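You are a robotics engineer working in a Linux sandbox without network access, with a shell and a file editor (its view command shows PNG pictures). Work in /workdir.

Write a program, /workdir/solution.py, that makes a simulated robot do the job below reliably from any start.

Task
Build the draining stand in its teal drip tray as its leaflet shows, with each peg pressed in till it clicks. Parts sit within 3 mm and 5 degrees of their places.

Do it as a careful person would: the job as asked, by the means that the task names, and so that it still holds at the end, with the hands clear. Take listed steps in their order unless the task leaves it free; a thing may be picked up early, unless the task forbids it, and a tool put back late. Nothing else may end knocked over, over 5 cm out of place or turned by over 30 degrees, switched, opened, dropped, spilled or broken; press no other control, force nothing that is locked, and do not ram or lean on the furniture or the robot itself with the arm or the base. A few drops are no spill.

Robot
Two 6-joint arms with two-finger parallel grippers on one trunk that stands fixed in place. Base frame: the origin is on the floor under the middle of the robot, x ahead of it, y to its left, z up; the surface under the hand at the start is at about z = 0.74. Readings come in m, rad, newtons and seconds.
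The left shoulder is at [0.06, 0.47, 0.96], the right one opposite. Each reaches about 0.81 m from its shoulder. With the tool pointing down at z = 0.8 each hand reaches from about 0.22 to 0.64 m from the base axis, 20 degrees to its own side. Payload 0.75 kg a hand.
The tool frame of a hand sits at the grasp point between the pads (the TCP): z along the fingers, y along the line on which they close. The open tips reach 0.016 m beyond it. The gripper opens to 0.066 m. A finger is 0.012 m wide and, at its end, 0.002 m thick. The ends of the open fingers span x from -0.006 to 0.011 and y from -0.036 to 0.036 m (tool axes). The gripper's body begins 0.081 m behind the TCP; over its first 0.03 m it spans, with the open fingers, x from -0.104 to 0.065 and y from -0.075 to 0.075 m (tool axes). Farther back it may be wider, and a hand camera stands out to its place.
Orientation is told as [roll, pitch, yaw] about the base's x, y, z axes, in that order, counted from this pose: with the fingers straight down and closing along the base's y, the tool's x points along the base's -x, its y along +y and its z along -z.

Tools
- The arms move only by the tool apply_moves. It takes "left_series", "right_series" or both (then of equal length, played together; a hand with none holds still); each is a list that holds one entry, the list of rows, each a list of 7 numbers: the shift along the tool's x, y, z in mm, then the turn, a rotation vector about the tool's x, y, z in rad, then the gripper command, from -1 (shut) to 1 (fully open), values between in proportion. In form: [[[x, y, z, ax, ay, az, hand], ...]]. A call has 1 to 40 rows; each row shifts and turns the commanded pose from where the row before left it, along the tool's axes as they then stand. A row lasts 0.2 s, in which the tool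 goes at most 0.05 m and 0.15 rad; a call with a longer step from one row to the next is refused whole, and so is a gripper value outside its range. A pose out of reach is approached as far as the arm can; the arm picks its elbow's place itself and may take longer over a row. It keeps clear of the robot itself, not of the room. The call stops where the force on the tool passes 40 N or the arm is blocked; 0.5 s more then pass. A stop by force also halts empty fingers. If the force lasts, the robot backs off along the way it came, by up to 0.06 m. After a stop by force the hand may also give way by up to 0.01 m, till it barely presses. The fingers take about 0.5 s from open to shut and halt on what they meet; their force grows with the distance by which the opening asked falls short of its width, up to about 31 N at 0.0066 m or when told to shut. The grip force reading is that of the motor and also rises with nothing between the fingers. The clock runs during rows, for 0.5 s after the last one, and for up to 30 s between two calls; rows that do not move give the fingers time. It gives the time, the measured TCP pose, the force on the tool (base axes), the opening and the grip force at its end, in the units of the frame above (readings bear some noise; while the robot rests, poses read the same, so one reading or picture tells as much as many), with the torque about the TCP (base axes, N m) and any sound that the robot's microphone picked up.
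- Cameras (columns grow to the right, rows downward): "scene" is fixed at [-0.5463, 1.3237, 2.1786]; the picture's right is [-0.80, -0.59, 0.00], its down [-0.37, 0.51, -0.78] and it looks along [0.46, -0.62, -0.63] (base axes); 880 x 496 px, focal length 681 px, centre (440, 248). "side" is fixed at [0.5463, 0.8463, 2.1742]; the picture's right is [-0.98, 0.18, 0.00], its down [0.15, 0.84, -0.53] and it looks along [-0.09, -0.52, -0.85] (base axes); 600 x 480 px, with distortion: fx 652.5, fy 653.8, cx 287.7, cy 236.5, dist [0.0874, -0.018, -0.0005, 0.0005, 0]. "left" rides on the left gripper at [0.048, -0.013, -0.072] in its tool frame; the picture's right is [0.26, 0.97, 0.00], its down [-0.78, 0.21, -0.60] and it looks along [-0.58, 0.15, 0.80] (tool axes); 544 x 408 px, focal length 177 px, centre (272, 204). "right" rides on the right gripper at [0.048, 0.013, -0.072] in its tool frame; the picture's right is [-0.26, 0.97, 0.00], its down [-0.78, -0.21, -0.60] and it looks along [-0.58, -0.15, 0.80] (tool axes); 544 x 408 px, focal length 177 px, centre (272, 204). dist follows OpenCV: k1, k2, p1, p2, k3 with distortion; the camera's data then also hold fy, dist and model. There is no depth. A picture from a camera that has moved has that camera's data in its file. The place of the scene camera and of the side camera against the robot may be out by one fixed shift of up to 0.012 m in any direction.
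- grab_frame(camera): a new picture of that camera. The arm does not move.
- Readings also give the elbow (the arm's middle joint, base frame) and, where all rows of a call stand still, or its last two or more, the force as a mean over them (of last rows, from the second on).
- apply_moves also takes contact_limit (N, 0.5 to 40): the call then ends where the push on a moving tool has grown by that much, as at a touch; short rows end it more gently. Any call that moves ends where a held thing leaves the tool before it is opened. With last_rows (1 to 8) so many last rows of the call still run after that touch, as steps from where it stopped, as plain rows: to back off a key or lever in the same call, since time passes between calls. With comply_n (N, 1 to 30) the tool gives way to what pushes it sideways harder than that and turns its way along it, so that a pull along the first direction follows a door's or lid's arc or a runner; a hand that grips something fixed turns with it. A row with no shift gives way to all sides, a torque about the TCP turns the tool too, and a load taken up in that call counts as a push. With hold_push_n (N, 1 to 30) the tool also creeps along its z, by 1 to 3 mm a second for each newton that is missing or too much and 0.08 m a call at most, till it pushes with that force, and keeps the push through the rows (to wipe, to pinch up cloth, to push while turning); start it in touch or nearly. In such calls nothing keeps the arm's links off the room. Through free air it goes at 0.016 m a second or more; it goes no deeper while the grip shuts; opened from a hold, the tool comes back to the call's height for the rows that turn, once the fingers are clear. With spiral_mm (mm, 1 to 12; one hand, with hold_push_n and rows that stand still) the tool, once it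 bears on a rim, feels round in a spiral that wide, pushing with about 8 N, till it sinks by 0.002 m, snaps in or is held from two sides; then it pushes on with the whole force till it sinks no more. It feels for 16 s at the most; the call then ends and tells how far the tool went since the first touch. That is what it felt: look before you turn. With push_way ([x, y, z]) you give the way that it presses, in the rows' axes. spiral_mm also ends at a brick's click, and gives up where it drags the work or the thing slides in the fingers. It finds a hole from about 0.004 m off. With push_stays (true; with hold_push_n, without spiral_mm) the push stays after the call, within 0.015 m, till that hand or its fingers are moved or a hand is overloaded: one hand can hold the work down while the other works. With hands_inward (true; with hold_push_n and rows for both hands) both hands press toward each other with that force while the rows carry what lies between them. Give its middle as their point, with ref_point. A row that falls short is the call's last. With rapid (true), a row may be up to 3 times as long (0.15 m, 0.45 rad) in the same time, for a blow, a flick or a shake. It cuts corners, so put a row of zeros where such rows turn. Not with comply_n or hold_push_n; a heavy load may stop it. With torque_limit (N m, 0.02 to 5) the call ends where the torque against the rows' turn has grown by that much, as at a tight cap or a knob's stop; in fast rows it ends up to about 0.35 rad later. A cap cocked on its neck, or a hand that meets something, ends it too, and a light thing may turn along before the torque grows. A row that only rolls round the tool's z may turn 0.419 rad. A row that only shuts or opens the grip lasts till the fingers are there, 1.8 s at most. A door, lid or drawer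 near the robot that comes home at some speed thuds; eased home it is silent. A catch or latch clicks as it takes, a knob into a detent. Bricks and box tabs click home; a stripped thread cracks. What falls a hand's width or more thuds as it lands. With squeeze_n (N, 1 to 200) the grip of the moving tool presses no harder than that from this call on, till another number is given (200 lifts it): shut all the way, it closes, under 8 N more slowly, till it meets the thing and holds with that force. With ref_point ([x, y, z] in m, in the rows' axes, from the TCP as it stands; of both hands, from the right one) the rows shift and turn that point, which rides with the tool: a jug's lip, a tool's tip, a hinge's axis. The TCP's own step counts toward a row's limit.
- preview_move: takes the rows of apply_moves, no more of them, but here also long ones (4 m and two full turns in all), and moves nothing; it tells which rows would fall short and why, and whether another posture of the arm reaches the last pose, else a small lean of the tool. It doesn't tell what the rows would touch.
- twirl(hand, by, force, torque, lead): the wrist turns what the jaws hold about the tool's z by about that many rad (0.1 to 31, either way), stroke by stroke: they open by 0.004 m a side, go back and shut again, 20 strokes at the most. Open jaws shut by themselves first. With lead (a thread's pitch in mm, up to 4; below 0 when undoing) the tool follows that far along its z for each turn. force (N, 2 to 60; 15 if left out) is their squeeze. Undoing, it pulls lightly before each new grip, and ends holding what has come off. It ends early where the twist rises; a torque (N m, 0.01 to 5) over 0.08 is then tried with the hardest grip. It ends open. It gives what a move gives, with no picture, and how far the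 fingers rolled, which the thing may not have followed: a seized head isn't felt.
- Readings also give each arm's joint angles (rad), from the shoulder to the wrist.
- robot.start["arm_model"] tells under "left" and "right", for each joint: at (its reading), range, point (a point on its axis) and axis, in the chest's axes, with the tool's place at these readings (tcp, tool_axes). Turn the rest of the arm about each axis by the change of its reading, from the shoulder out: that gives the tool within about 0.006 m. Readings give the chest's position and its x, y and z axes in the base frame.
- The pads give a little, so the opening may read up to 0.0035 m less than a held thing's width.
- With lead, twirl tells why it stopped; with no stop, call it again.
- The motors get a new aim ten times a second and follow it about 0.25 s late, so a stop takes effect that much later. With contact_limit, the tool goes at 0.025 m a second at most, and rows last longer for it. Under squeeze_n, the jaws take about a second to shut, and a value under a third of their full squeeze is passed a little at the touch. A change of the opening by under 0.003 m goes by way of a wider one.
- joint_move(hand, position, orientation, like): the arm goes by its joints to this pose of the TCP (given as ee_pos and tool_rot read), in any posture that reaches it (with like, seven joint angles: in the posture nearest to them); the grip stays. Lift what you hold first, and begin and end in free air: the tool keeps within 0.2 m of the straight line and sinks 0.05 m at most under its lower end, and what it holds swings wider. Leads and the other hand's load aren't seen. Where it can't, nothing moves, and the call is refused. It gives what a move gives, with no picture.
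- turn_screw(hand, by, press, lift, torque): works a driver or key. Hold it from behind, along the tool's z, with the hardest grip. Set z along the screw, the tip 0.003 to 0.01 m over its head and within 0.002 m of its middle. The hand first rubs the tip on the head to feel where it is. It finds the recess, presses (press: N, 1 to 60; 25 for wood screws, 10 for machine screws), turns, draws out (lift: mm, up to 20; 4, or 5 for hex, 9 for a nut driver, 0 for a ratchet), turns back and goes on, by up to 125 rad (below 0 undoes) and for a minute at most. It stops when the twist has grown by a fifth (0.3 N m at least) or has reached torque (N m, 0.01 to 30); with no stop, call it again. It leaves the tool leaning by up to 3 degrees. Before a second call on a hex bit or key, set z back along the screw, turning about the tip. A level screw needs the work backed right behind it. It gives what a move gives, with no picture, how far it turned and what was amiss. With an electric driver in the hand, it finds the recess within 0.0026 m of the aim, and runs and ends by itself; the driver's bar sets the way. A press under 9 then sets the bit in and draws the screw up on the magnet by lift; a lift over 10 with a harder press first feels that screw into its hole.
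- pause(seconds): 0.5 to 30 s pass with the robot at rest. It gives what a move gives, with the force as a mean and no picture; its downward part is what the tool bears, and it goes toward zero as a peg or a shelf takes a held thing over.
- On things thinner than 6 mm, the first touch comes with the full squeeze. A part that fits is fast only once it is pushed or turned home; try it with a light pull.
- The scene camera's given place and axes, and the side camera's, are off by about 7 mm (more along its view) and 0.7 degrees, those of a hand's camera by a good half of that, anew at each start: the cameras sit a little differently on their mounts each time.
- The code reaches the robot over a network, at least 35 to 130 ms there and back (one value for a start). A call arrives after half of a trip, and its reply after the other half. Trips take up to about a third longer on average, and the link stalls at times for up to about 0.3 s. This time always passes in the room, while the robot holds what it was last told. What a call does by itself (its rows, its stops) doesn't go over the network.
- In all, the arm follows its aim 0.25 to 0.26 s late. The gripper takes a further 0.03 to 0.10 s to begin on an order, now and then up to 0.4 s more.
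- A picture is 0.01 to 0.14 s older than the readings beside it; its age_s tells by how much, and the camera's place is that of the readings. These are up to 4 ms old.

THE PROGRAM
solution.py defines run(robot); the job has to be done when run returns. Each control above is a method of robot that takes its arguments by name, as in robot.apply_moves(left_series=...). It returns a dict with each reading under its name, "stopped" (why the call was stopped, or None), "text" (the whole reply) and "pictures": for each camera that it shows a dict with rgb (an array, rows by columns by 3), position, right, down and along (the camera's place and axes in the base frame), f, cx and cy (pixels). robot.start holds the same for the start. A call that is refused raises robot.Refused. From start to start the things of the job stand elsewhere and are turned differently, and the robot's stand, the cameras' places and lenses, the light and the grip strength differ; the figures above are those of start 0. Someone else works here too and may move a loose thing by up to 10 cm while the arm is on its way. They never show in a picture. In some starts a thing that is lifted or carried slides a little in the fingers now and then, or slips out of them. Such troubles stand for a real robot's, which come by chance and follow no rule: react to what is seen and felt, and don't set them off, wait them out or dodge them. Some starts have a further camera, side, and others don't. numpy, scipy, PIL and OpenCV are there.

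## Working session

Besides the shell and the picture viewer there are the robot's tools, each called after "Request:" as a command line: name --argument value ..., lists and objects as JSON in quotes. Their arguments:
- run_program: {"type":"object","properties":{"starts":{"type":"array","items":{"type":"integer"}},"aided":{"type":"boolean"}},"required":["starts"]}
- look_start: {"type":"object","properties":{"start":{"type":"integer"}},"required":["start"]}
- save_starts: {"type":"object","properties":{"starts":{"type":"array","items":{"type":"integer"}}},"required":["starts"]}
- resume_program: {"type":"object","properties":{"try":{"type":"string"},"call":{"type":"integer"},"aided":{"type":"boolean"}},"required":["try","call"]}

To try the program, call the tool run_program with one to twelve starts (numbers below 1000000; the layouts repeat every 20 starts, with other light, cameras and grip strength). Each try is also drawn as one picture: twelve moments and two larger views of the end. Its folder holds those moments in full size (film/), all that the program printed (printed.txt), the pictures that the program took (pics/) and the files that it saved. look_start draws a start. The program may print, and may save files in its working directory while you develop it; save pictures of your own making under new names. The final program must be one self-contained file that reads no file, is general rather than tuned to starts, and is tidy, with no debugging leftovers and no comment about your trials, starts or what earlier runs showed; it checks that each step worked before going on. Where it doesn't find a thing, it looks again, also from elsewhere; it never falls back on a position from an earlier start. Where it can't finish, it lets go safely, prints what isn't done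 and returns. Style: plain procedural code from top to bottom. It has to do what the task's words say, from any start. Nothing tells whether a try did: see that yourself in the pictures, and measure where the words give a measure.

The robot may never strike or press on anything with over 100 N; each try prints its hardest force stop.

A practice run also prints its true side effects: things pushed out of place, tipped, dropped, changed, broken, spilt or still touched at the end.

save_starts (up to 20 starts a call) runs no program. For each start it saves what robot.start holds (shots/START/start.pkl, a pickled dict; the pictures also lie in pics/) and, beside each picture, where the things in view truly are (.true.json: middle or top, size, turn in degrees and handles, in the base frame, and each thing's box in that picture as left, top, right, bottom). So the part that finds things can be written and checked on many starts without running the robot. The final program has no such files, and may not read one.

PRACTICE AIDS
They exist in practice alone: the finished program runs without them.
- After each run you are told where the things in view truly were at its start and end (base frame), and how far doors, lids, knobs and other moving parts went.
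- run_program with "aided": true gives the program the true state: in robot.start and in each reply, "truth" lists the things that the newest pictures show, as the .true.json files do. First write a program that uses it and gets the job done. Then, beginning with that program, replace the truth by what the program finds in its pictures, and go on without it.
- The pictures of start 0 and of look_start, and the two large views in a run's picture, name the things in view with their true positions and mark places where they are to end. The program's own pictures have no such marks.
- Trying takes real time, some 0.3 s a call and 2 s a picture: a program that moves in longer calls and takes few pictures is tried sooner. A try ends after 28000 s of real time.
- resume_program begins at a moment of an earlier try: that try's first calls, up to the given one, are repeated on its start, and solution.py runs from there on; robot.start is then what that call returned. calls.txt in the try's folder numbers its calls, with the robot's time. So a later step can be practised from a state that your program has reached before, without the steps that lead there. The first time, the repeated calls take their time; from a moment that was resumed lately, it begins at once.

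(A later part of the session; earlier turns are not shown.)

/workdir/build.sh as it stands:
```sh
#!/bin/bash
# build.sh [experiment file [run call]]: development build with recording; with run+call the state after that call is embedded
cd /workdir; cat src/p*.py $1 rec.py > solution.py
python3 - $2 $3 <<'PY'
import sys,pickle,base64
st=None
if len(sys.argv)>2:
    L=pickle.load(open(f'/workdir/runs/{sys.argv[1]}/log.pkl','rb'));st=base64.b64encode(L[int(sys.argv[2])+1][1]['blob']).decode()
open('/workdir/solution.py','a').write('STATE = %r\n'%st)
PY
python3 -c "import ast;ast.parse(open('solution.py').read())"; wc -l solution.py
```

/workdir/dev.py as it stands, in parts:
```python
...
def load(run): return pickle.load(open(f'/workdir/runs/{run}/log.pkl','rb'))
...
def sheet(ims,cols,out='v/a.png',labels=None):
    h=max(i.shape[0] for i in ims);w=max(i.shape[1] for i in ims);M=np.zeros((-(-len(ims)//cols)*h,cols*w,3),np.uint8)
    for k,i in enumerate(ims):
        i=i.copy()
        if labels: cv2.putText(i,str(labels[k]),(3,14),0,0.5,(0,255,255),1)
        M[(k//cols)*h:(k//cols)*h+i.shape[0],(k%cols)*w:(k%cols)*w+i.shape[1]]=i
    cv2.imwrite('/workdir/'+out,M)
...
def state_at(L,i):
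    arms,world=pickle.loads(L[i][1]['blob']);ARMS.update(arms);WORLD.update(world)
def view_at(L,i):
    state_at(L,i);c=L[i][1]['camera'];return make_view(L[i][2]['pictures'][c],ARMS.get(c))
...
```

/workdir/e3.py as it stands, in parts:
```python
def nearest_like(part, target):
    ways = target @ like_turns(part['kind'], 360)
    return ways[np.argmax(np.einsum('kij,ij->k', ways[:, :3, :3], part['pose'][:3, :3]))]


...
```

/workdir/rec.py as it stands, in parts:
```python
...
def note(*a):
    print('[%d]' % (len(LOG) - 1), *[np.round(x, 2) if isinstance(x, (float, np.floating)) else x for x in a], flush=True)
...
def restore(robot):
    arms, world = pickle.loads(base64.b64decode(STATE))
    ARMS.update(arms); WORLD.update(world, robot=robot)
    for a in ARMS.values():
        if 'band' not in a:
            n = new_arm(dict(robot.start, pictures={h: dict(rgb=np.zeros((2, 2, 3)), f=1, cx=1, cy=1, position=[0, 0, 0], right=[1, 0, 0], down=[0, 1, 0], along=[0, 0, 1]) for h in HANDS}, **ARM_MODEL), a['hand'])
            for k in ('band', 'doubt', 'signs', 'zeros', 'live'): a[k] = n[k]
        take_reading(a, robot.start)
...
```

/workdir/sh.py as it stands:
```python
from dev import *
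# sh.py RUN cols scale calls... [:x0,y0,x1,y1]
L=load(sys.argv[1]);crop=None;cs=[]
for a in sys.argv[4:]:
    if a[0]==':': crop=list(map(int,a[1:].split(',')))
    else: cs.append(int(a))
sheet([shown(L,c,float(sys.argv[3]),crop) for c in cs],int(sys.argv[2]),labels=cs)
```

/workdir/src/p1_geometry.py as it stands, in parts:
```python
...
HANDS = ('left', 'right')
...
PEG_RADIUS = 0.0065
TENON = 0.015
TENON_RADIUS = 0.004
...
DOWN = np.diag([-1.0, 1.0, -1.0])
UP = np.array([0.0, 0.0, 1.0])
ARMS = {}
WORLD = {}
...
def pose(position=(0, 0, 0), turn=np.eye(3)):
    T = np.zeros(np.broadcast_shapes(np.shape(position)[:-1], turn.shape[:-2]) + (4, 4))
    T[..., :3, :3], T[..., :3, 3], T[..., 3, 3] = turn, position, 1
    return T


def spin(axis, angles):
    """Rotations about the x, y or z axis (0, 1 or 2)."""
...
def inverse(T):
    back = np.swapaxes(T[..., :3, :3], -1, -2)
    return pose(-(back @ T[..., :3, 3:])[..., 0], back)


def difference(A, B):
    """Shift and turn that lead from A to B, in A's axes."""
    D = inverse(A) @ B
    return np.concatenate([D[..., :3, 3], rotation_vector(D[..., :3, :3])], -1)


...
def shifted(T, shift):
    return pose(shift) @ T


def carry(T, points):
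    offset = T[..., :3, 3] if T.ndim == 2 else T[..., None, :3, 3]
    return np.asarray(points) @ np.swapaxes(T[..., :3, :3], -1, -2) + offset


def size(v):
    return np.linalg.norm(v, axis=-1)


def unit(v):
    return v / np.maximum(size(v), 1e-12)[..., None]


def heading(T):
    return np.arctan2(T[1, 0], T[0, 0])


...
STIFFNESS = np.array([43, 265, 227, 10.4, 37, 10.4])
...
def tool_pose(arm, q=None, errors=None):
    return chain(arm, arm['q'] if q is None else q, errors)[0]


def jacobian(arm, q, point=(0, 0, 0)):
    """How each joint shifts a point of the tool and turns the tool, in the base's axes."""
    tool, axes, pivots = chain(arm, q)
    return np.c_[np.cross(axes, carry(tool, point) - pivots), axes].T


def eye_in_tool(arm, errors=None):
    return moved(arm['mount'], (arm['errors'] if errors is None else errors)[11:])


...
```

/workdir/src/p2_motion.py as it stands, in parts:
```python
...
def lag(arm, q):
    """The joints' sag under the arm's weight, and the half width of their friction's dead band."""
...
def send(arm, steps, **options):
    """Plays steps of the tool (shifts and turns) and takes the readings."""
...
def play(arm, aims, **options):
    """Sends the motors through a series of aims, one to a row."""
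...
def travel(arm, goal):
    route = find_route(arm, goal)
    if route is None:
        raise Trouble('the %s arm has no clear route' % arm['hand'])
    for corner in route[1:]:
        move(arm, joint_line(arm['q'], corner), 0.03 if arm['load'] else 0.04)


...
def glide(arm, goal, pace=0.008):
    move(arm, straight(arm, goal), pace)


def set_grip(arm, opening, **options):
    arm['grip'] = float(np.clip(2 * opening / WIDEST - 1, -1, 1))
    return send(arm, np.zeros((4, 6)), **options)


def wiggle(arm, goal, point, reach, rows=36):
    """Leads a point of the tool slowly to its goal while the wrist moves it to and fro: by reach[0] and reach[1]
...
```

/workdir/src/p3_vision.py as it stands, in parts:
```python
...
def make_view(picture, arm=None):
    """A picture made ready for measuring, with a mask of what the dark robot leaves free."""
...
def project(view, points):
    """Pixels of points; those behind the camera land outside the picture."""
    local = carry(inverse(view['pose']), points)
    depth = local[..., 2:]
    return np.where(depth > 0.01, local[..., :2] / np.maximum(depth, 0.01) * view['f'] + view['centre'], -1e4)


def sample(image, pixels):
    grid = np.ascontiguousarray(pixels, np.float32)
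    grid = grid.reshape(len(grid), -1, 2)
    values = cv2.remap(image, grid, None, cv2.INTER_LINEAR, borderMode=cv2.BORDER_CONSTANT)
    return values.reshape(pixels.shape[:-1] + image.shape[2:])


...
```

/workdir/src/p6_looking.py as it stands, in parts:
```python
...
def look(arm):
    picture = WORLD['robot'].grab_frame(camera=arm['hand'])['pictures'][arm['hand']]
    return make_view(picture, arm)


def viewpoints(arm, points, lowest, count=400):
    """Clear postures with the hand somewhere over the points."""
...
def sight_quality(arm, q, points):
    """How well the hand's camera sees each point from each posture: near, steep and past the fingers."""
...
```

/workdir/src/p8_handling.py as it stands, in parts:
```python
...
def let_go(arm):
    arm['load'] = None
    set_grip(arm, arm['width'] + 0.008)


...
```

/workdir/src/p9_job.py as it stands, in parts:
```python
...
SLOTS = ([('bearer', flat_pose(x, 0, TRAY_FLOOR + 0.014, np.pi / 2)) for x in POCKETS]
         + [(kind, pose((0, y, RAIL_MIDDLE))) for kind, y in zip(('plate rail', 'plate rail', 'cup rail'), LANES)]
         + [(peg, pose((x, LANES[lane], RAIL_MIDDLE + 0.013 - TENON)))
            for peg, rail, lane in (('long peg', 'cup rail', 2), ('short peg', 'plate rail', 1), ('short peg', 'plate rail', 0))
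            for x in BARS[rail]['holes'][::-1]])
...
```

Request:
resume_program --try "021_start0" --call 206

```text
start 0: the program ran to its end; ended at 480 s after 23 calls; force stops 0; side effects: drain peg2 is still touched; picture: runs/022_start0/film.png
truly, at the start (base frame, m): drip tray middle [0.436, -0.051, 0.747], turned -86.0 degrees; cross bearer middle [0.56, 0.228, 0.762], turned -18.0 degrees; cross bearer middle [0.534, 0.152, 0.762], turned 177.0 degrees; plate rail middle [0.46, 0.355, 0.761], turned 0.0 degrees; plate rail middle [0.516, 0.453, 0.753], turned 7.0 degrees; cup rail middle [0.46, 0.305, 0.761], turned 0.0 degrees; short peg middle [0.358, -0.33, 0.793], turned -97.0 degrees; short peg middle [0.352, -0.375, 0.793], turned -97.0 degrees; short peg middle [0.405, -0.335, 0.793], turned -97.0 degrees; short peg middle [0.4, -0.381, 0.793], turned -97.0 degrees; short peg middle [0.453, -0.341, 0.793], turned -97.0 degrees; short peg middle [0.448, -0.386, 0.793], turned -97.0 degrees; short peg middle [0.501, -0.346, 0.793], turned -97.0 degrees; short peg middle [0.495, -0.392, 0.793], turned -97.0 degrees; long peg middle [0.548, -0.352, 0.818], turned -97.0 degrees; long peg middle [0.543, -0.398, 0.818], turned -97.0 degrees
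truly, at the end (base frame, m): drip tray middle [0.436, -0.051, 0.747], turned -86.0 degrees; cross bearer middle [0.427, 0.053, 0.759], turned 4.0 degrees; cross bearer middle [0.443, -0.157, 0.759], turned 4.0 degrees; plate rail middle [0.373, -0.057, 0.77], turned 94.0 degrees; plate rail middle [0.516, 0.453, 0.753], turned 7.0 degrees; cup rail middle [0.46, 0.305, 0.761], turned 0.0 degrees; short peg middle [0.358, -0.33, 0.793], turned -97.0 degrees; short peg middle [0.352, -0.375, 0.793], turned -97.0 degrees; short peg middle [0.372, -0.128, 0.814], turned -156.0 degrees; short peg middle [0.4, -0.381, 0.793], turned -97.0 degrees; short peg middle [0.453, -0.341, 0.793], turned -97.0 degrees; short peg middle [0.448, -0.386, 0.793], turned -97.0 degrees; short peg middle [0.501, -0.346, 0.793], turned -97.0 degrees; short peg middle [0.495, -0.392, 0.793], turned -97.0 degrees; long peg middle [0.548, -0.352, 0.818], turned -97.0 degrees; long peg middle [0.543, -0.398, 0.818], turned -97.0 degrees
[2] eye [-57.6 180.4  55.4]
[4]     [ -0.4   0.3  14.8  -2.3   5.9   0.6] F [  0.3   0.2  -1.4]
[6]     [  0.2  -1.7   9.1 -12.2   1.5   3.5] F [ -2.6  -1.8   0.1]
[8]     [ -0.6   3.7   8.3   4.8   6.6  -2.7] F [  1.1   0.9   4.0]
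[10] 3 [ -0.1   4.2   7.8   7.9   4.8  -0.8] F [  1.7   0.8   2.2] [  0.1  -0.2   2.2  -2.8  -4.7  -0.4]
[11] 6 [  0.5   2.8   5.4   4.6   3.6  -0.9] F [  3.7   1.9   2.3] [ -0.2   2.0   7.6  -3.3  -8.7  -0.3]
[12] 9 [  0.8   1.3   3.6  -0.5   1.1  -0.7] F [  2.3   2.0   3.2] [  0.5   4.9   8.9  -4.8  -7.4   0.9]
[14] 12 [  1.2  -3.2  -2.2 -20.7  -0.2  -2.9] F [ -1.0  -1.5   3.3] [  0.2  16.9   9.2  -1.0   0.3   0.8]
[15] 15 [  1.2  -4.2  -3.0 -24.7  -0.0  -3.0] F [  0.2   0.6   4.5] [ -0.0  18.7   9.3   0.3   2.2   0.1]
[16] 18 [  1.2  -4.3  -3.3 -24.6   0.0  -3.0] F [  2.4   2.7   9.4] [ -0.0  18.7  10.3   0.3   1.2   0.1]
[18] 21 [  1.0  -4.1  -3.6 -23.0   1.2  -3.1] F [  2.7   2.3  13.2] [ -0.2  18.4  11.9   1.2  -2.0  -0.5]
[19] 24 [  1.2  -6.9  -4.1 -33.5  -0.6  -3.2] F [ -0.1  -0.7  13.4] [  0.4  19.6  11.7   2.0   7.6  -0.2]
[20] 27 [  1.7  -9.6  -6.0 -43.4  -3.5  -3.1] F [  0.0  -0.1  13.8] [  1.1  23.0  13.1   1.3  13.2   0.6]
[22] 30 [  1.5 -12.4  -9.5 -50.5  -5.1  -1.2] F [  0.4   0.3  14.8] [  2.7  27.0  19.4   1.4  10.2   0.2]
cpu 4 calls 25 pictures 8
```

```bash
cd /workdir; cat > raw.py <<'E'
from dev import *
# raw.py RUN cols scale half calls... : raw crops round the other arm's load tip
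L=load(sys.argv[1]);sc=float(sys.argv[3]);hw=int(sys.argv[4]);ims=[];cs=list(map(int,sys.argv[5:]))
for c in cs:
    v=view_at(L,c);ld=[a['load'] for a in ARMS.values() if a['load']][0]
    p=project(v,carry(ld['pose'],[(0,0,0.03)]))[0].astype(int)
    im=np.pad(L[c][2]['pictures'][L[c][1]['camera']]['rgb'],((hw,hw),(hw,hw),(0,0)))[p[1]:p[1]+2*hw,p[0]:p[0]+2*hw][::-1,::-1,::-1]
    ims.append(cv2.resize(im,None,fx=sc,fy=sc,interpolation=cv2.INTER_CUBIC))
sheet(ims,int(sys.argv[2]),labels=cs)
E
python3 raw.py 022_start0 4 4 60 3 5 7 9 13 17 21 23
```

```text
(no output)
```

View /workdir/v/a.png

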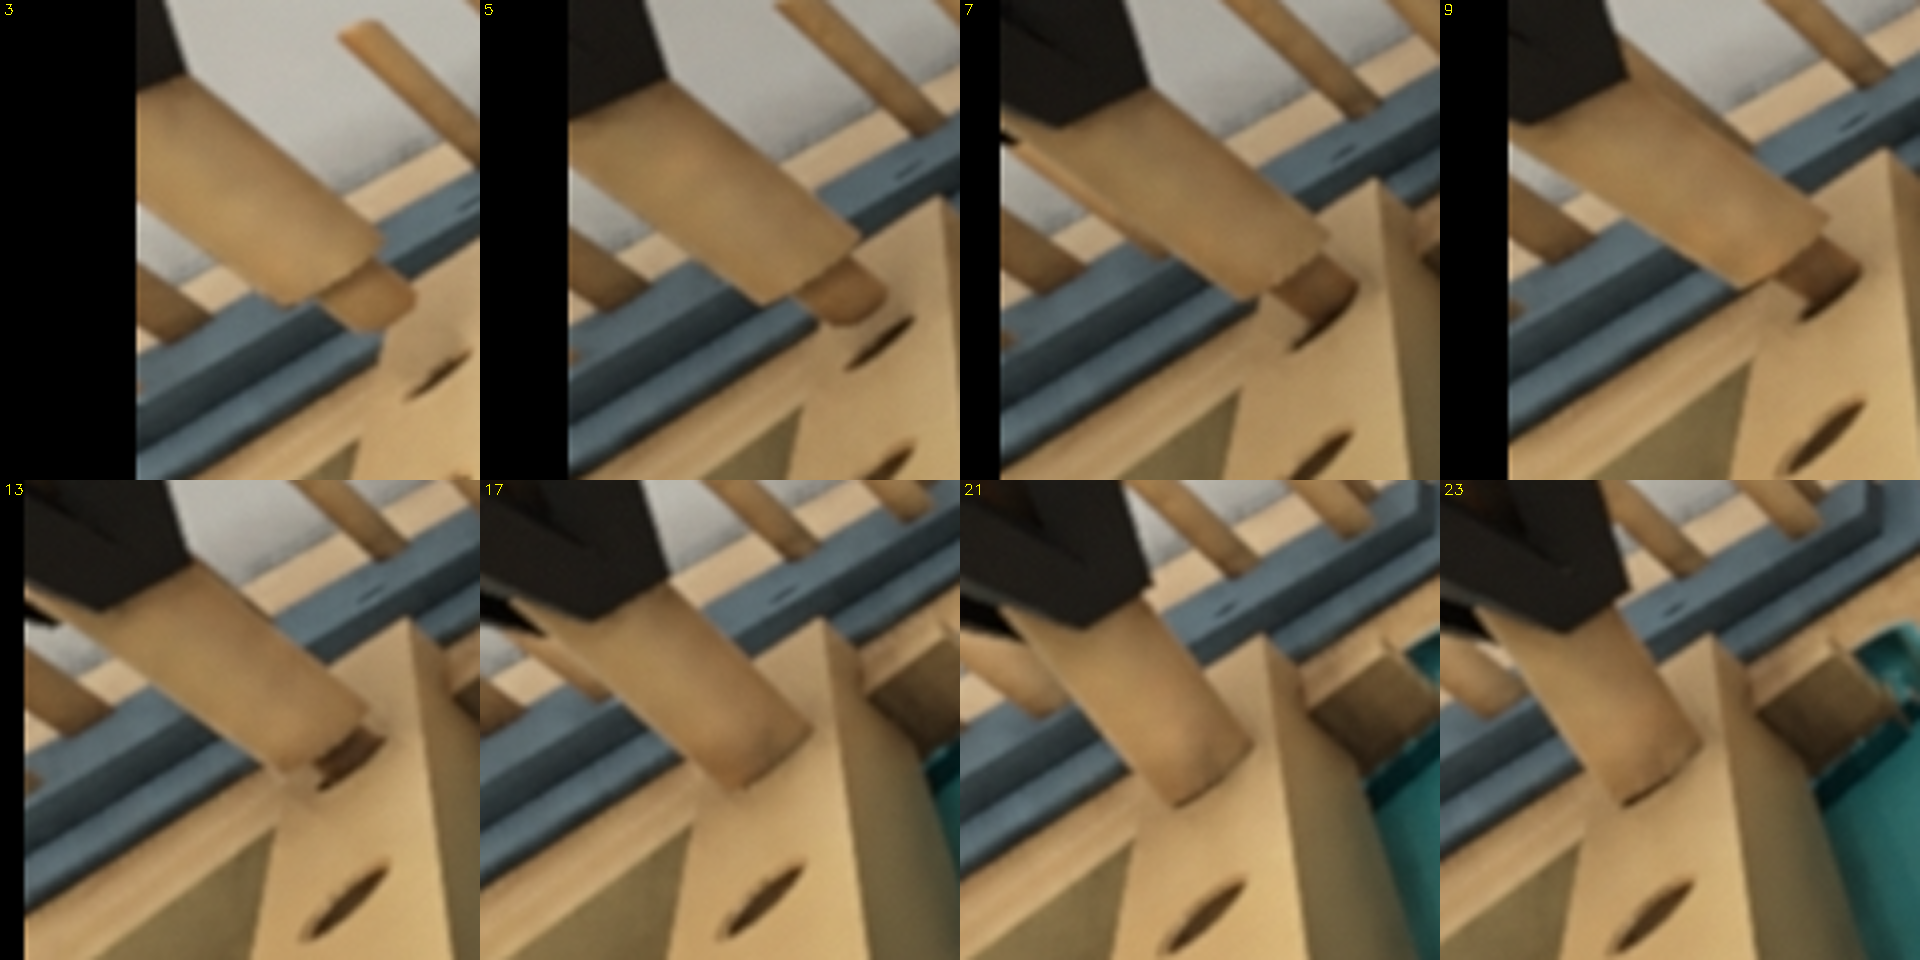

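```bash
cd /workdir; python3 - <<'E'
from dev import *
for run in ('021_start0','022_start0'):
    L=load(run)
    for i,(n,k,r) in enumerate(L):
        if n=='apply_moves':
            ex=[l for l in r['text'].split('\n') if not l.startswith(('left_','right_','chest','time_s','left joints','right joints'))]
            print(i,[x for x in r.keys() if not x.startswith(('left','right','chest'))],ex,r['right_grip_width'],r['right_grasp_force'],r['right_force'],r['right_ft_torque'])
E
ls runs/022_start0 runs/022_start0/film
```

```text
1 ['stopped', 'text', 'time_s', 'pictures'] [] 0.0281 0.1 [1.6, 0.6, -1.0] [0.01, 0.05, 0.0]
2 ['stopped', 'text', 'time_s', 'pictures'] [] 0.0252 0.0 [0.9, 0.3, 1.0] [-0.01, 0.08, 0.07]
3 ['stopped', 'text', 'time_s', 'pictures'] [] 0.0252 0.1 [-3.1, -2.0, -1.0] [0.06, -0.05, 0.03]
5 ['stopped', 'text', 'time_s', 'pictures'] [] 0.0252 0.1 [4.6, 0.9, -1.9] [-0.04, 0.09, -0.01]
7 ['stopped', 'text', 'time_s', 'pictures'] [] 0.0252 0.0 [1.2, 0.3, -2.0] [-0.01, 0.08, 0.01]
9 ['stopped', 'text', 'time_s', 'pictures'] [] 0.0116 30.8 [1.2, 0.5, 0.7] [0.04, 0.01, -0.02]
10 ['stopped', 'text', 'time_s', 'pictures'] [] 0.0116 31.6 [4.1, 0.5, -1.1] [0.05, -0.01, 0.03]
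12 ['stopped', 'text', 'time_s', 'pictures'] [] 0.0116 31.2 [-0.8, -0.4, -2.0] [-0.09, 0.02, 0.0]
13 ['stopped', 'text', 'time_s', 'pictures'] [] 0.0116 31.5 [-1.7, -1.6, -1.2] [0.03, -0.07, 0.08]
15 ['stopped', 'text', 'time_s', 'pictures'] [] 0.0116 30.7 [-4.8, -5.9, -0.3] [0.04, -0.08, -0.06]
17 ['stopped', 'text', 'time_s', 'pictures'] [] 0.0116 31.2 [4.0, 3.7, -1.7] [-0.13, 0.0, 0.04]
19 ['stopped', 'text', 'time_s', 'pictures'] [] 0.0116 31.0 [2.0, 2.0, -1.8] [0.04, -0.1, 0.0]
21 ['stopped', 'text', 'time_s', 'pictures'] [] 0.0116 31.0 [2.9, 2.9, -1.5] [-0.03, 0.09, 0.05]
23 ['stopped', 'text', 'time_s', 'pictures'] [] 0.0116 30.9 [0.3, 0.3, -1.3] [0.09, -0.01, -0.1]
25 ['stopped', 'text', 'time_s', 'pictures'] [] 0.0116 31.0 [-0.9, -1.7, -1.8] [0.06, -0.13, 0.0]
27 ['stopped', 'text', 'time_s', 'pictures'] [] 0.0116 30.6 [2.5, 2.7, 4.6] [-0.17, 0.05, -0.04]
1 ['stopped', 'text', 'time_s', 'pictures'] [] 0.0114 31.5 [0.7, 1.1, 0.3] [-0.09, -0.01, 0.02]
2 ['stopped', 'text', 'time_s', 'pictures'] [] 0.0114 31.2 [-0.3, 0.8, 0.0] [-0.08, 0.0, 0.04]
4 ['stopped', 'text', 'time_s', 'pictures'] [] 0.0114 30.4 [0.3, 0.2, -1.4] [0.01, -0.02, -0.04]
6 ['stopped', 'text', 'time_s', 'pictures'] [] 0.0114 30.4 [-2.6, -1.8, 0.1] [0.03, -0.05, 0.03]
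8 ['stopped', 'text', 'time_s', 'pictures'] [] 0.0114 31.5 [1.1, 0.9, 4.0] [-0.08, 0.14, 0.02]
10 ['stopped', 'text', 'time_s', 'pictures'] [] 0.0114 31.2 [1.7, 0.8, 2.2] [-0.02, 0.04, 0.04]
11 ['stopped', 'text', 'time_s', 'pictures'] [] 0.0114 31.3 [3.7, 1.9, 2.3] [-0.02, -0.03, 0.07]
12 ['stopped', 'text', 'time_s', 'pictures'] [] 0.0114 31.0 [2.3, 2.0, 3.2] [0.06, -0.08, 0.05]
14 ['stopped', 'text', 'time_s', 'pictures'] [] 0.0114 31.3 [-1.0, -1.5, 3.3] [0.16, -0.14, -0.01]
15 ['stopped', 'text', 'time_s', 'pictures'] [] 0.0114 31.1 [0.2, 0.6, 4.5] [0.14, -0.14, 0.05]
16 ['stopped', 'text', 'time_s', 'pictures'] [] 0.0114 31.1 [2.4, 2.7, 9.4] [-0.06, 0.01, 0.0]
18 ['stopped', 'text', 'time_s', 'pictures'] [] 0.0114 30.8 [2.7, 2.3, 13.2] [-0.12, 0.01, -0.08]
19 ['stopped', 'text', 'time_s', 'pictures'] [] 0.0114 31.5 [-0.1, -0.7, 13.4] [0.12, -0.03, 0.04]
20 ['stopped', 'text', 'time_s', 'pictures'] [] 0.0114 31.0 [0.0, -0.1, 13.8] [0.09, -0.06, 0.04]
22 ['stopped', 'text', 'time_s', 'pictures'] [] 0.0114 31.3 [0.4, 0.3, 14.8] [0.08, -0.06, 0.05]
runs/022_start0:
calls.txt
film
film.png
log.pkl
pics
printed.txt
solution.py

runs/022_start0/film:
00_347s.png
01_366s.png
02_366s.png
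03_388s.png
04_388s.png
05_412s.png
06_412s.png
07_440s.png
08_440s.png
09_463s.png
10_463s.png
11_480s.png
```

View /workdir/runs/022_start0/film.png

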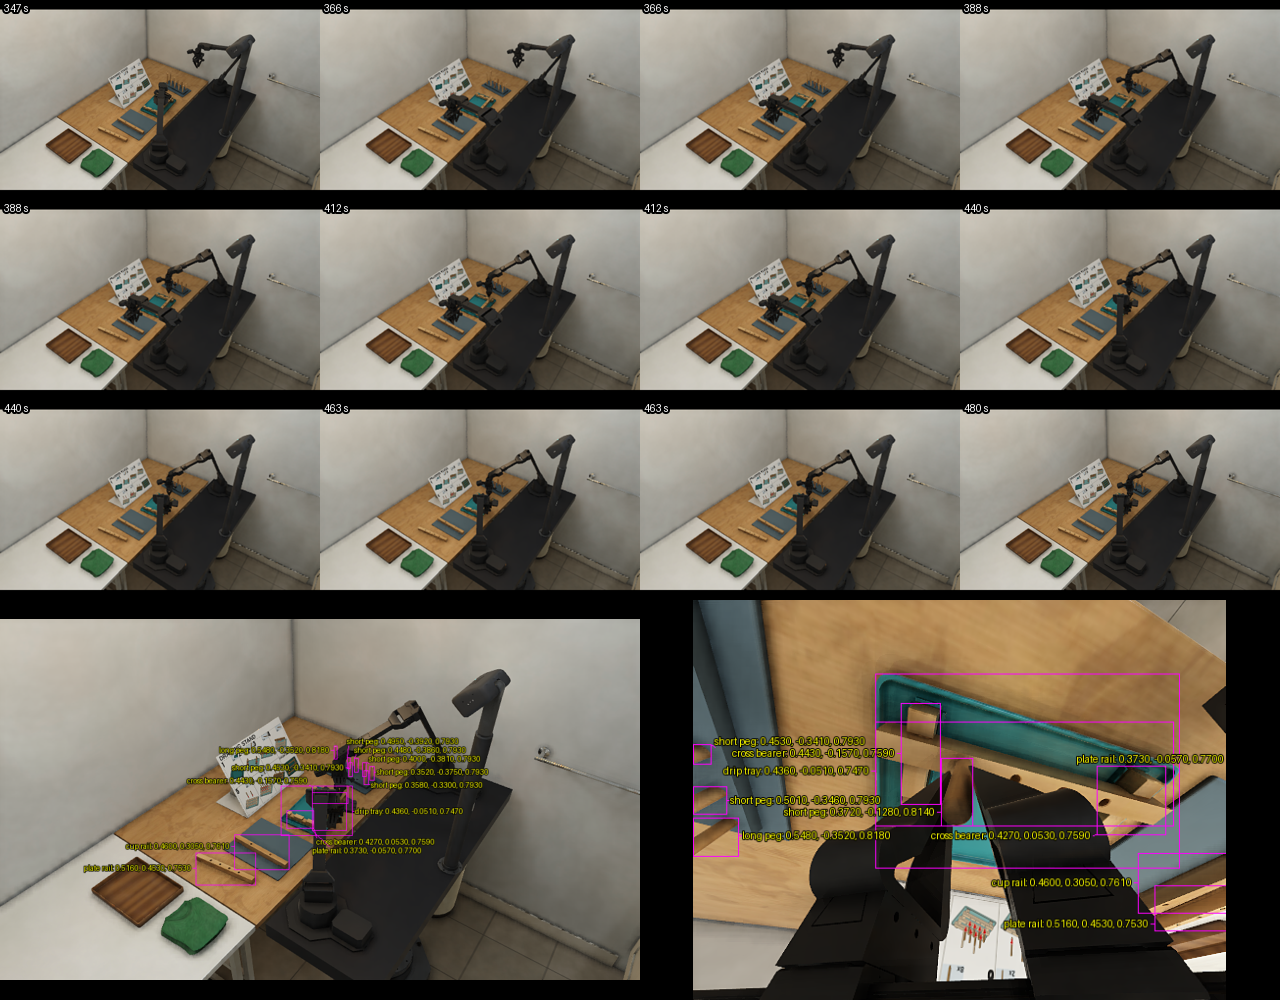

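```bash
cd /workdir; cat > e9.py <<'E'


def run(robot):
    restore(robot)
    np.set_printoptions(formatter={'float': lambda x: '%5.1f' % x})
    arm = ARMS['right']; part = arm['load']; other = ARMS['left']
    seat = SLOTS[11][1]
    target = nearest_like(part, WORLD['tray']['pose'] @ seat)
    base = arm['q'].copy()
    for F in (8, 12, 16, 20, 25, 30):
        r = send(arm, np.zeros((15, 6)), hold_push_n=F)
        note(F, difference(target, part['pose']) * 1000, 'F', arm['force'], (arm['q'] - base) * 1000, [l for l in r['text'].split('\n') if not l.startswith(('left', 'right', 'chest', 'time_s'))])
        look(arm)
E
./build.sh e9.py 021_start0 28
```

```text
1518 solution.py
```

Request:
resume_program --try "021_start0" --call 206

```text
start 0: the program ran to its end; ended at 450 s after 12 calls; force stops 0; side effects: drain base is still touched; drain peg2 is still touched; drain rail0 is still touched; picture: runs/023_start0/film.png
truly, at the start (base frame, m): drip tray middle [0.436, -0.051, 0.747], turned -86.0 degrees; cross bearer middle [0.56, 0.228, 0.762], turned -18.0 degrees; cross bearer middle [0.534, 0.152, 0.762], turned 177.0 degrees; plate rail middle [0.46, 0.355, 0.761], turned 0.0 degrees; plate rail middle [0.516, 0.453, 0.753], turned 7.0 degrees; cup rail middle [0.46, 0.305, 0.761], turned 0.0 degrees; short peg middle [0.358, -0.33, 0.793], turned -97.0 degrees; short peg middle [0.352, -0.375, 0.793], turned -97.0 degrees; short peg middle [0.405, -0.335, 0.793], turned -97.0 degrees; short peg middle [0.4, -0.381, 0.793], turned -97.0 degrees; short peg middle [0.453, -0.341, 0.793], turned -97.0 degrees; short peg middle [0.448, -0.386, 0.793], turned -97.0 degrees; short peg middle [0.501, -0.346, 0.793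], turned -97.0 degrees; short peg middle [0.495, -0.392, 0.793], turned -97.0 degrees; long peg middle [0.548, -0.352, 0.818], turned -97.0 degrees; long peg middle [0.543, -0.398, 0.818], turned -97.0 degrees
truly, at the end (base frame, m): drip tray middle [0.436, -0.051, 0.747], turned -86.0 degrees; cross bearer middle [0.428, 0.054, 0.759], turned 4.0 degrees; cross bearer middle [0.443, -0.155, 0.759], turned 4.0 degrees; plate rail middle [0.373, -0.055, 0.77], turned 94.0 degrees; plate rail middle [0.516, 0.453, 0.753], turned 7.0 degrees; cup rail middle [0.46, 0.305, 0.761], turned 0.0 degrees; short peg middle [0.358, -0.33, 0.793], turned -97.0 degrees; short peg middle [0.352, -0.375, 0.793], turned -97.0 degrees; short peg middle [0.376, -0.13, 0.818], turned -162.0 degrees; short peg middle [0.4, -0.381, 0.793], turned -97.0 degrees; short peg middle [0.453, -0.341, 0.793], turned -97.0 degrees; short peg middle [0.448, -0.386, 0.793], turned -97.0 degrees; short peg middle [0.501, -0.346, 0.793], turned -97.0 degrees; short peg middle [0.495, -0.392, 0.793], turned -97.0 degrees; long peg middle [0.548, -0.352, 0.818], turned -97.0 degrees; long peg middle [0.543, -0.398, 0.818], turned -97.0 degrees
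[1] 8 [ -0.3   7.5  -3.2   3.0   2.7   1.1] F [ -1.1  -1.2   9.4] [ -1.5   0.8  -0.5   1.1 -15.0  -1.0] []
[3] 12 [ -0.4  11.5  -3.9  17.0   3.9   1.5] F [ -1.5  -2.4  13.8] [ -1.9   2.5  -0.2  -1.4 -30.9  -0.4] []
[5] 16 [ -0.4  15.2 -11.1  25.9   4.7   1.0] F [ -0.8  -1.5  15.4] [ -3.1  18.5  -0.6  -3.0 -55.3   0.2] []
[7] apply_moves stopped: stopped in row 15 (right hand): the held thing left the tool; the commanded pose is now the measured one | ["right joints allow a turn about the tool's z of: [2.793, -3.142]", 'stopped in row 15 (right hand): the held thing left the tool; the commanded pose is now the measured one']
[7] 20 [  0.1  14.0 -39.1  13.4   3.9   0.2] F [ -0.3   0.3   4.5] [ -4.6  75.1   4.2  -0.9 -104.4  -1.1] ['stopped in row 15 (right hand): the held thing left the tool; the commanded pose is now the measured one']
[9] 25 [  8.4  38.2 -76.7  66.7  10.5 -20.8] F [ -4.0  -8.3  22.9] [-29.0 172.8 -27.4  -8.6 -224.0   1.9] []
[11] 30 [  8.3  38.7 -76.8  67.1  10.6 -20.8] F [ -9.0 -14.5  32.1] [-28.9 174.1 -29.5  -8.6 -223.6   2.0] []
cpu 0 calls 14 pictures 6
```

```bash
cd /workdir; python3 sh.py 023_start0 4 2.2 2 4 6 8 :170,130,380,330
```

```text
(no output)
```

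View /workdir/v/a.png

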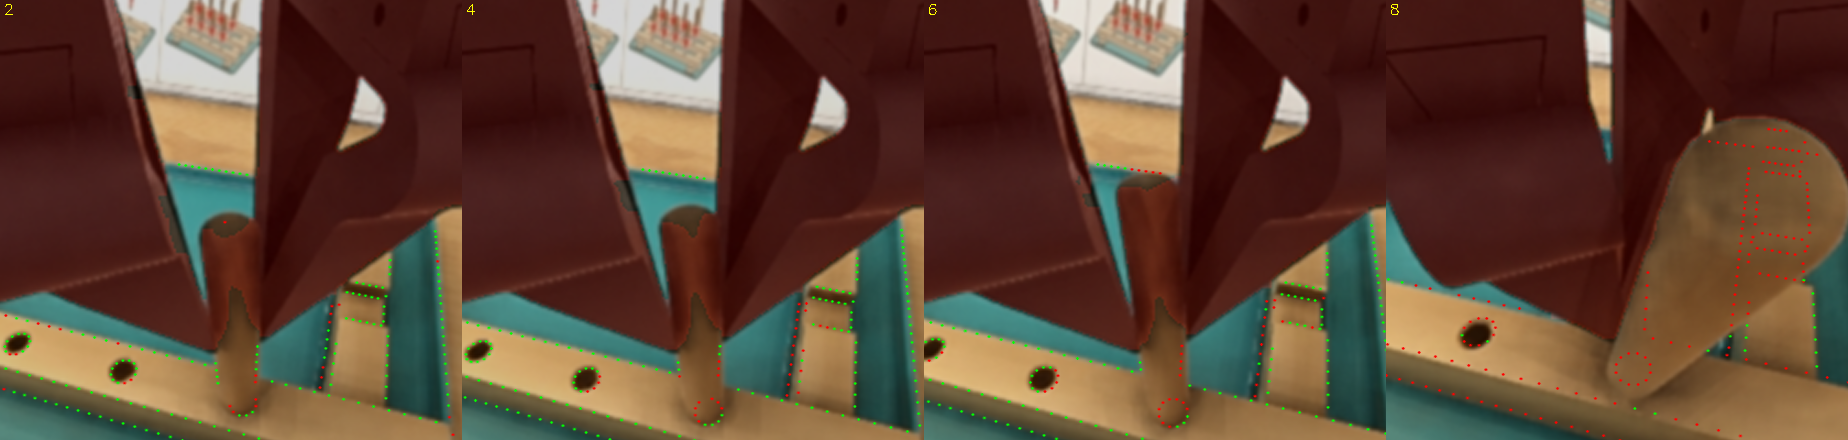

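```bash
cd /workdir; sed -i 's/^TENON = 0.015/TENON = 0.012/' src/p1_geometry.py
cat > e9.py <<'E'


def run(robot):
    restore(robot)
    np.set_printoptions(formatter={'float': lambda x: '%5.1f' % x})
    arm = ARMS['right']; part = arm['load']; other = ARMS['left']
    seat = SLOTS[11][1]
    target = nearest_like(part, WORLD['tray']['pose'] @ seat)
    glide(arm, shifted(target, 0.000 * UP) @ inverse(arm['hold']))
    let_go(arm)
    part.update(pose=target, sunk=True)
    tips = pose((0.0025, 0, 0.016))
    top = pose(carry(target, (0, 0, 0.087)), spin(2, heading(tool_pose(arm) @ pose(turn=DOWN))) @ DOWN)
    glide(arm, shifted(top, 0.008 * UP) @ inverse(tips))
    set_grip(arm, 0.006)
    note('opening', arm['opening'] * 1000)
    look(arm)
    pts = carry(target, [(0, 0, 0.02), (0, 0, 0.06), (0, 0, 0.1)])
    q = viewpoints(other, pts, 0.80, 6000)
    eyes = tool_pose(other, q) @ eye_in_tool(other)
    rays = eyes[:, :3, 3] - pts[1]
    ok = (sight_quality(other, q, pts) > 0).all(1)
    score = np.where(ok, -size(rays) - 0.3 * unit(rays)[:, 2], -9)
    travel(other, q[score.argmax()])
    glide(arm, shifted(top, 0.004 * UP) @ inverse(tips))
    look(other)
    wiggle(arm, shifted(top, -0.002 * UP), tips, (0, 0, 0), 10)
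    note('touch', difference(top, tool_pose(arm) @ tips) * 1000, arm['force'])
    base = arm['q'].copy()
    J = jacobian(arm, base, tips[:3, 3])
    for F in (3, 6, 9, 12, 15, 18, 21, 24, 27, 30, 33, 36):
        sag, band = lag(arm, base)
        aim = base + sag + J.T @ (0, 0, -F, 0, 0, 0) / STIFFNESS + band * (0, 1, 0, 0, 0, 0)
        r = play(arm, np.tile(aim, (5, 1)))
        d = difference(top, tool_pose(arm) @ tips)
        note(F, d * 1000, 'F', arm['force'], (arm['q'] - base) * 1000, [l for l in r['text'].split('\n') if not l.startswith(('left', 'right', 'chest', 'time_s'))])
        if F % 9 == 0: look(other)
        if d[2] > 0.01: break
    look(other)
E
./build.sh e9.py 021_start0 28
```

```text
1544 solution.py
```

Request:
resume_program --try "021_start0" --call 206

```text
start 0: the program ran to its end; ended at 472 s after 27 calls; force stops 0; side effects: drain peg2 is still touched; picture: runs/024_start0/film.png
truly, at the start (base frame, m): drip tray middle [0.436, -0.051, 0.747], turned -86.0 degrees; cross bearer middle [0.56, 0.228, 0.762], turned -18.0 degrees; cross bearer middle [0.534, 0.152, 0.762], turned 177.0 degrees; plate rail middle [0.46, 0.355, 0.761], turned 0.0 degrees; plate rail middle [0.516, 0.453, 0.753], turned 7.0 degrees; cup rail middle [0.46, 0.305, 0.761], turned 0.0 degrees; short peg middle [0.358, -0.33, 0.793], turned -97.0 degrees; short peg middle [0.352, -0.375, 0.793], turned -97.0 degrees; short peg middle [0.405, -0.335, 0.793], turned -97.0 degrees; short peg middle [0.4, -0.381, 0.793], turned -97.0 degrees; short peg middle [0.453, -0.341, 0.793], turned -97.0 degrees; short peg middle [0.448, -0.386, 0.793], turned -97.0 degrees; short peg middle [0.501, -0.346, 0.793], turned -97.0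 degrees; short peg middle [0.495, -0.392, 0.793], turned -97.0 degrees; long peg middle [0.548, -0.352, 0.818], turned -97.0 degrees; long peg middle [0.543, -0.398, 0.818], turned -97.0 degrees
truly, at the end (base frame, m): drip tray middle [0.436, -0.051, 0.747], turned -86.0 degrees; cross bearer middle [0.428, 0.053, 0.759], turned 4.0 degrees; cross bearer middle [0.444, -0.156, 0.759], turned 4.0 degrees; plate rail middle [0.374, -0.056, 0.77], turned 94.0 degrees; plate rail middle [0.516, 0.453, 0.753], turned 7.0 degrees; cup rail middle [0.46, 0.305, 0.761], turned 0.0 degrees; short peg middle [0.358, -0.33, 0.793], turned -97.0 degrees; short peg middle [0.352, -0.375, 0.793], turned -97.0 degrees; short peg middle [0.377, -0.122, 0.814], turned -155.0 degrees; short peg middle [0.4, -0.381, 0.793], turned -97.0 degrees; short peg middle [0.453, -0.341, 0.793], turned -97.0 degrees; short peg middle [0.448, -0.386, 0.793], turned -97.0 degrees; short peg middle [0.501, -0.346, 0.793], turned -97.0 degrees; short peg middle [0.495, -0.392, 0.793], turned -97.0 degrees; long peg middle [0.548, -0.352, 0.818], turned -97.0 degrees; long peg middle [0.543, -0.398, 0.818], turned -97.0 degrees
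[4] opening 5.3
[10] touch [  0.2  -0.2  -0.8   1.3   5.4   4.3] [ -2.3  -1.5   2.3]
[11] 3 [  0.1  -0.3  -0.6   3.1   5.2   4.0] F [ -2.7  -4.7   6.0] [  0.5   0.6  -0.4  -1.9   0.0   1.0] []
[12] 6 [ -0.5  -0.1  -0.7   1.4   2.4   4.2] F [  1.8   1.3  10.2] [  0.1   0.3  -0.2  -0.8  -3.0   0.3] []
[13] 9 [  0.8   0.0  -0.7   2.4  10.9   4.2] F [ -3.3  -3.6  10.8] [  0.7   2.3  -3.4   0.2   6.8   0.5] []
[15] 12 [ -0.3   0.1  -0.4   3.3   6.8   4.3] F [ -1.5  -2.2  14.0] [  1.2   3.4  -4.4  -1.7   2.8   1.9] []
[16] 15 [ -1.1  -0.0  -0.3   3.1   1.9   6.0] F [  1.4   0.2  18.3] [  0.9   2.8  -2.9  -2.8  -2.8   3.8] []
[17] 18 [  0.6  -0.2  -0.4   5.3  10.2   6.0] F [ -2.3  -3.0  19.1] [  1.4   3.0  -3.6  -3.0   6.2   4.3] []
[19] 21 [ -0.2   0.1  -0.1   3.4   5.3   6.0] F [  0.9   1.7  24.3] [  1.4   2.6  -2.0  -2.2  -0.2   4.0] []
[20] 24 [ -0.4   0.5   0.0   2.1   4.1   6.1] F [  4.9   3.8  26.0] [  1.5   2.7  -1.8  -1.1  -2.1   3.7] []
[21] 27 [ -0.7   1.2   0.0  -0.2   2.1   6.9] F [  4.2   6.1  29.9] [  2.0   2.3  -1.1   0.8  -4.7   4.3] []
[23] 30 [  1.0   0.4   0.2   1.4   8.9   6.3] F [ -0.6   0.5  30.5] [  1.4   1.6   1.0   0.7   0.9   3.1] []
[24] 33 [  1.2   0.4   0.2   1.5   9.1   6.3] F [  0.2   0.3  32.2] [  1.4   1.3   1.4   0.7   0.9   3.1] []
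[25] 36 [  1.3   0.5   0.3   1.6  10.1   6.3] F [  0.2   0.7  36.0] [  1.5   1.8   0.9   0.9   2.0   3.1] []
cpu 4 calls 29 pictures 7
```

```bash
cd /workdir; python3 - <<'E'
import pickle,glob,collections
c=collections.Counter()
for f in sorted(glob.glob('runs/*/log.pkl')):
    try: L=pickle.load(open(f,'rb'))
    except Exception as e: print(f,e);continue
    for l in L:
        r=l[2] if len(l)>2 else {}
        if isinstance(r,dict) and 'text' in r:
            for x in r['text'].split('\n'):
                if not x.startswith(('left','right','chest','time_s')): c[(f[5:8],x[:110])]+=1
for k,v in c.items():
    if 'pics' not in k[1] and 'png' not in k[1]: print(k,v)
E
ls v | head -50
```

```text
('004', 'head pan, tilt: [0.19, 0.897]') 163
('004', 'taken') 180
('007', 'taken') 54
('008', 'taken') 120
('008', 'the right upper arm leant on something, up to 12 N') 1
('008', 'the right upper arm leant on something, up to 13 N') 1
('010', 'taken') 280
('010', 'the right upper arm leant on something, up to 5 N') 2
('011', 'taken') 45
('012', 'taken') 1
('013', 'taken') 34
('014', 'taken') 2
('016', 'taken') 8
('016', 'the left tool went since the first touch: [-0.0004, 0.0017, -0.001]') 1
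('016', 'the left tool went since the first touch: [-0.001, 0.0029, -0.0042]') 1
('016', 'the left tool went since the first touch: [-0.0004, 0.0003, -0.0037]') 1
('016', 'the left tool went since the first touch: [0.0, 0.0004, -0.0004]') 1
('016', 'the left tool went since the first touch: [-0.0001, 0.0016, -0.0005]') 1
('016', 'the left tool went since the first touch: [0.0004, -0.0007, -0.001]') 1
('016', 'the left tool went since the first touch: [0.001, 0.0009, -0.0055]') 1
('016', 'the left tool went since the first touch: [-0.001, 0.0059, -0.0054]') 1
('016', 'the left tool went since the first touch: [0.0022, 0.0039, -0.0021]') 1
('016', 'the left tool went since the first touch: [0.0016, -0.004, -0.0049]') 1
('016', 'stopped in row 2 (left hand): it sank and bears again, or is held from two sides; the commanded pose is now th') 2
('016', 'the left tool went since the first touch: [-0.0022, 0.0027, -0.0013]') 1
('016', 'the left tool went since the first touch: [-0.0002, 0.0012, -0.0012]') 1
('016', 'the left tool went since the first touch: [-0.0017, 0.0023, -0.0011]') 1
('016', 'the left tool went since the first touch: [-0.0005, -0.0006, -0.001]') 1
('016', 'the left tool went since the first touch: [-0.0003, -0.0007, -0.0013]') 1
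('016', 'the left tool went since the first touch: [0.0001, -0.0004, -0.0022]') 1
('016', 'the left tool went since the first touch: [0.0011, -0.0023, -0.0014]') 1
('016', 'the left tool went since the first touch: [-0.0015, -0.0002, -0.0013]') 1
('016', 'the left tool went since the first touch: [-0.0022, 0.006, -0.0051]') 1
('016', 'the left tool went since the first touch: [0.001, 0.0002, -0.002]') 1
('016', 'the left tool went since the first touch: [-0.0003, 0.0091, -0.0022]') 1
('016', 'the left tool went since the first touch: [0.0011, -0.0015, -0.0028]') 1
('016', 'the left tool went since the first touch: [-0.0018, 0.009, -0.0007]') 1
('016', 'the left tool went since the first touch: [0.0005, 0.0014, -0.002]') 1
('019', 'taken') 2
('020', 'taken') 16
('021', 'taken') 13
('022', 'taken') 9
('023', 'taken') 7
('023', 'stopped in row 15 (right hand): the held thing left the tool; the commanded pose is now the measured one') 1
('024', 'taken') 8
004_start25_ba.pkl
004_start25_m.pkl
a.png
b.png
cal_004_start13.pkl
cal_004_start25.pkl
cal_004_start3.pkl
cal_007_start25.pkl
hull.pkl
o1.txt
o2.txt
p25.pkl
scene_0.png
scene_12.png
scene_16.png
scene_4.png
scene_8.png
side_0.png
side_12.png
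side_16.png
side_4.png
side_8.png
t25.pkl
w25.pkl
w_008_start0.pkl
w_008_start1.pkl
w_008_start2.pkl
w_010_start24.pkl
w_010_start29.pkl
w_010_start31.pkl
w_010_start32.pkl
w_010_start33.pkl
w_010_start34.pkl
w_010_start35.pkl
```

```bash
cd /workdir; python3 - <<'E'
from dev import *
L=load('011_start0')
state_at(L,len(L)-1);lf=[t for t in WORLD['things'] if t['kind']=='leaflet'][0]
errs={h:ARMS[h]['errors'] for h in HANDS}
u,v=np.meshgrid(np.linspace(0.22,-0.22,1320),np.linspace(0.31,0,930))
P=carry(lf['pose'],np.dstack([0*u,u,v]).reshape(-1,3)).reshape(930,1320,3)
best=np.zeros(u.shape);out=np.zeros(u.shape+(3,),np.float32)
for run in ('011_start0','013_start0','021_start0','024_start0','020_start0'):
  L=load(run)
  for i,(n,k,r) in enumerate(L):
    if n=='grab_frame':
        c=k['camera'];state_at(L,i);ARMS[c]['errors']=errs[c];vw=make_view(r['pictures'][c],ARMS[c])
        px=project(vw,P);d=vw['pose'][:3,3]-P
        loc=carry(inverse(vw['pose']),P)
        w=(sample(vw['free'],px)>3)*np.abs(d@lf['pose'][:3,0])/np.maximum(loc[...,2],0.05)**3
        w=cv2.blur(w.astype(np.float32),(61,61))*(w>0)
        m=w>best;out[m]=sample(vw['image'],px)[m];best[m]=w[m]
cv2.imwrite('v/a.png',np.clip(out*220,0,255).astype(np.uint8)[...,::-1])
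E
```

```text
(no output)
```

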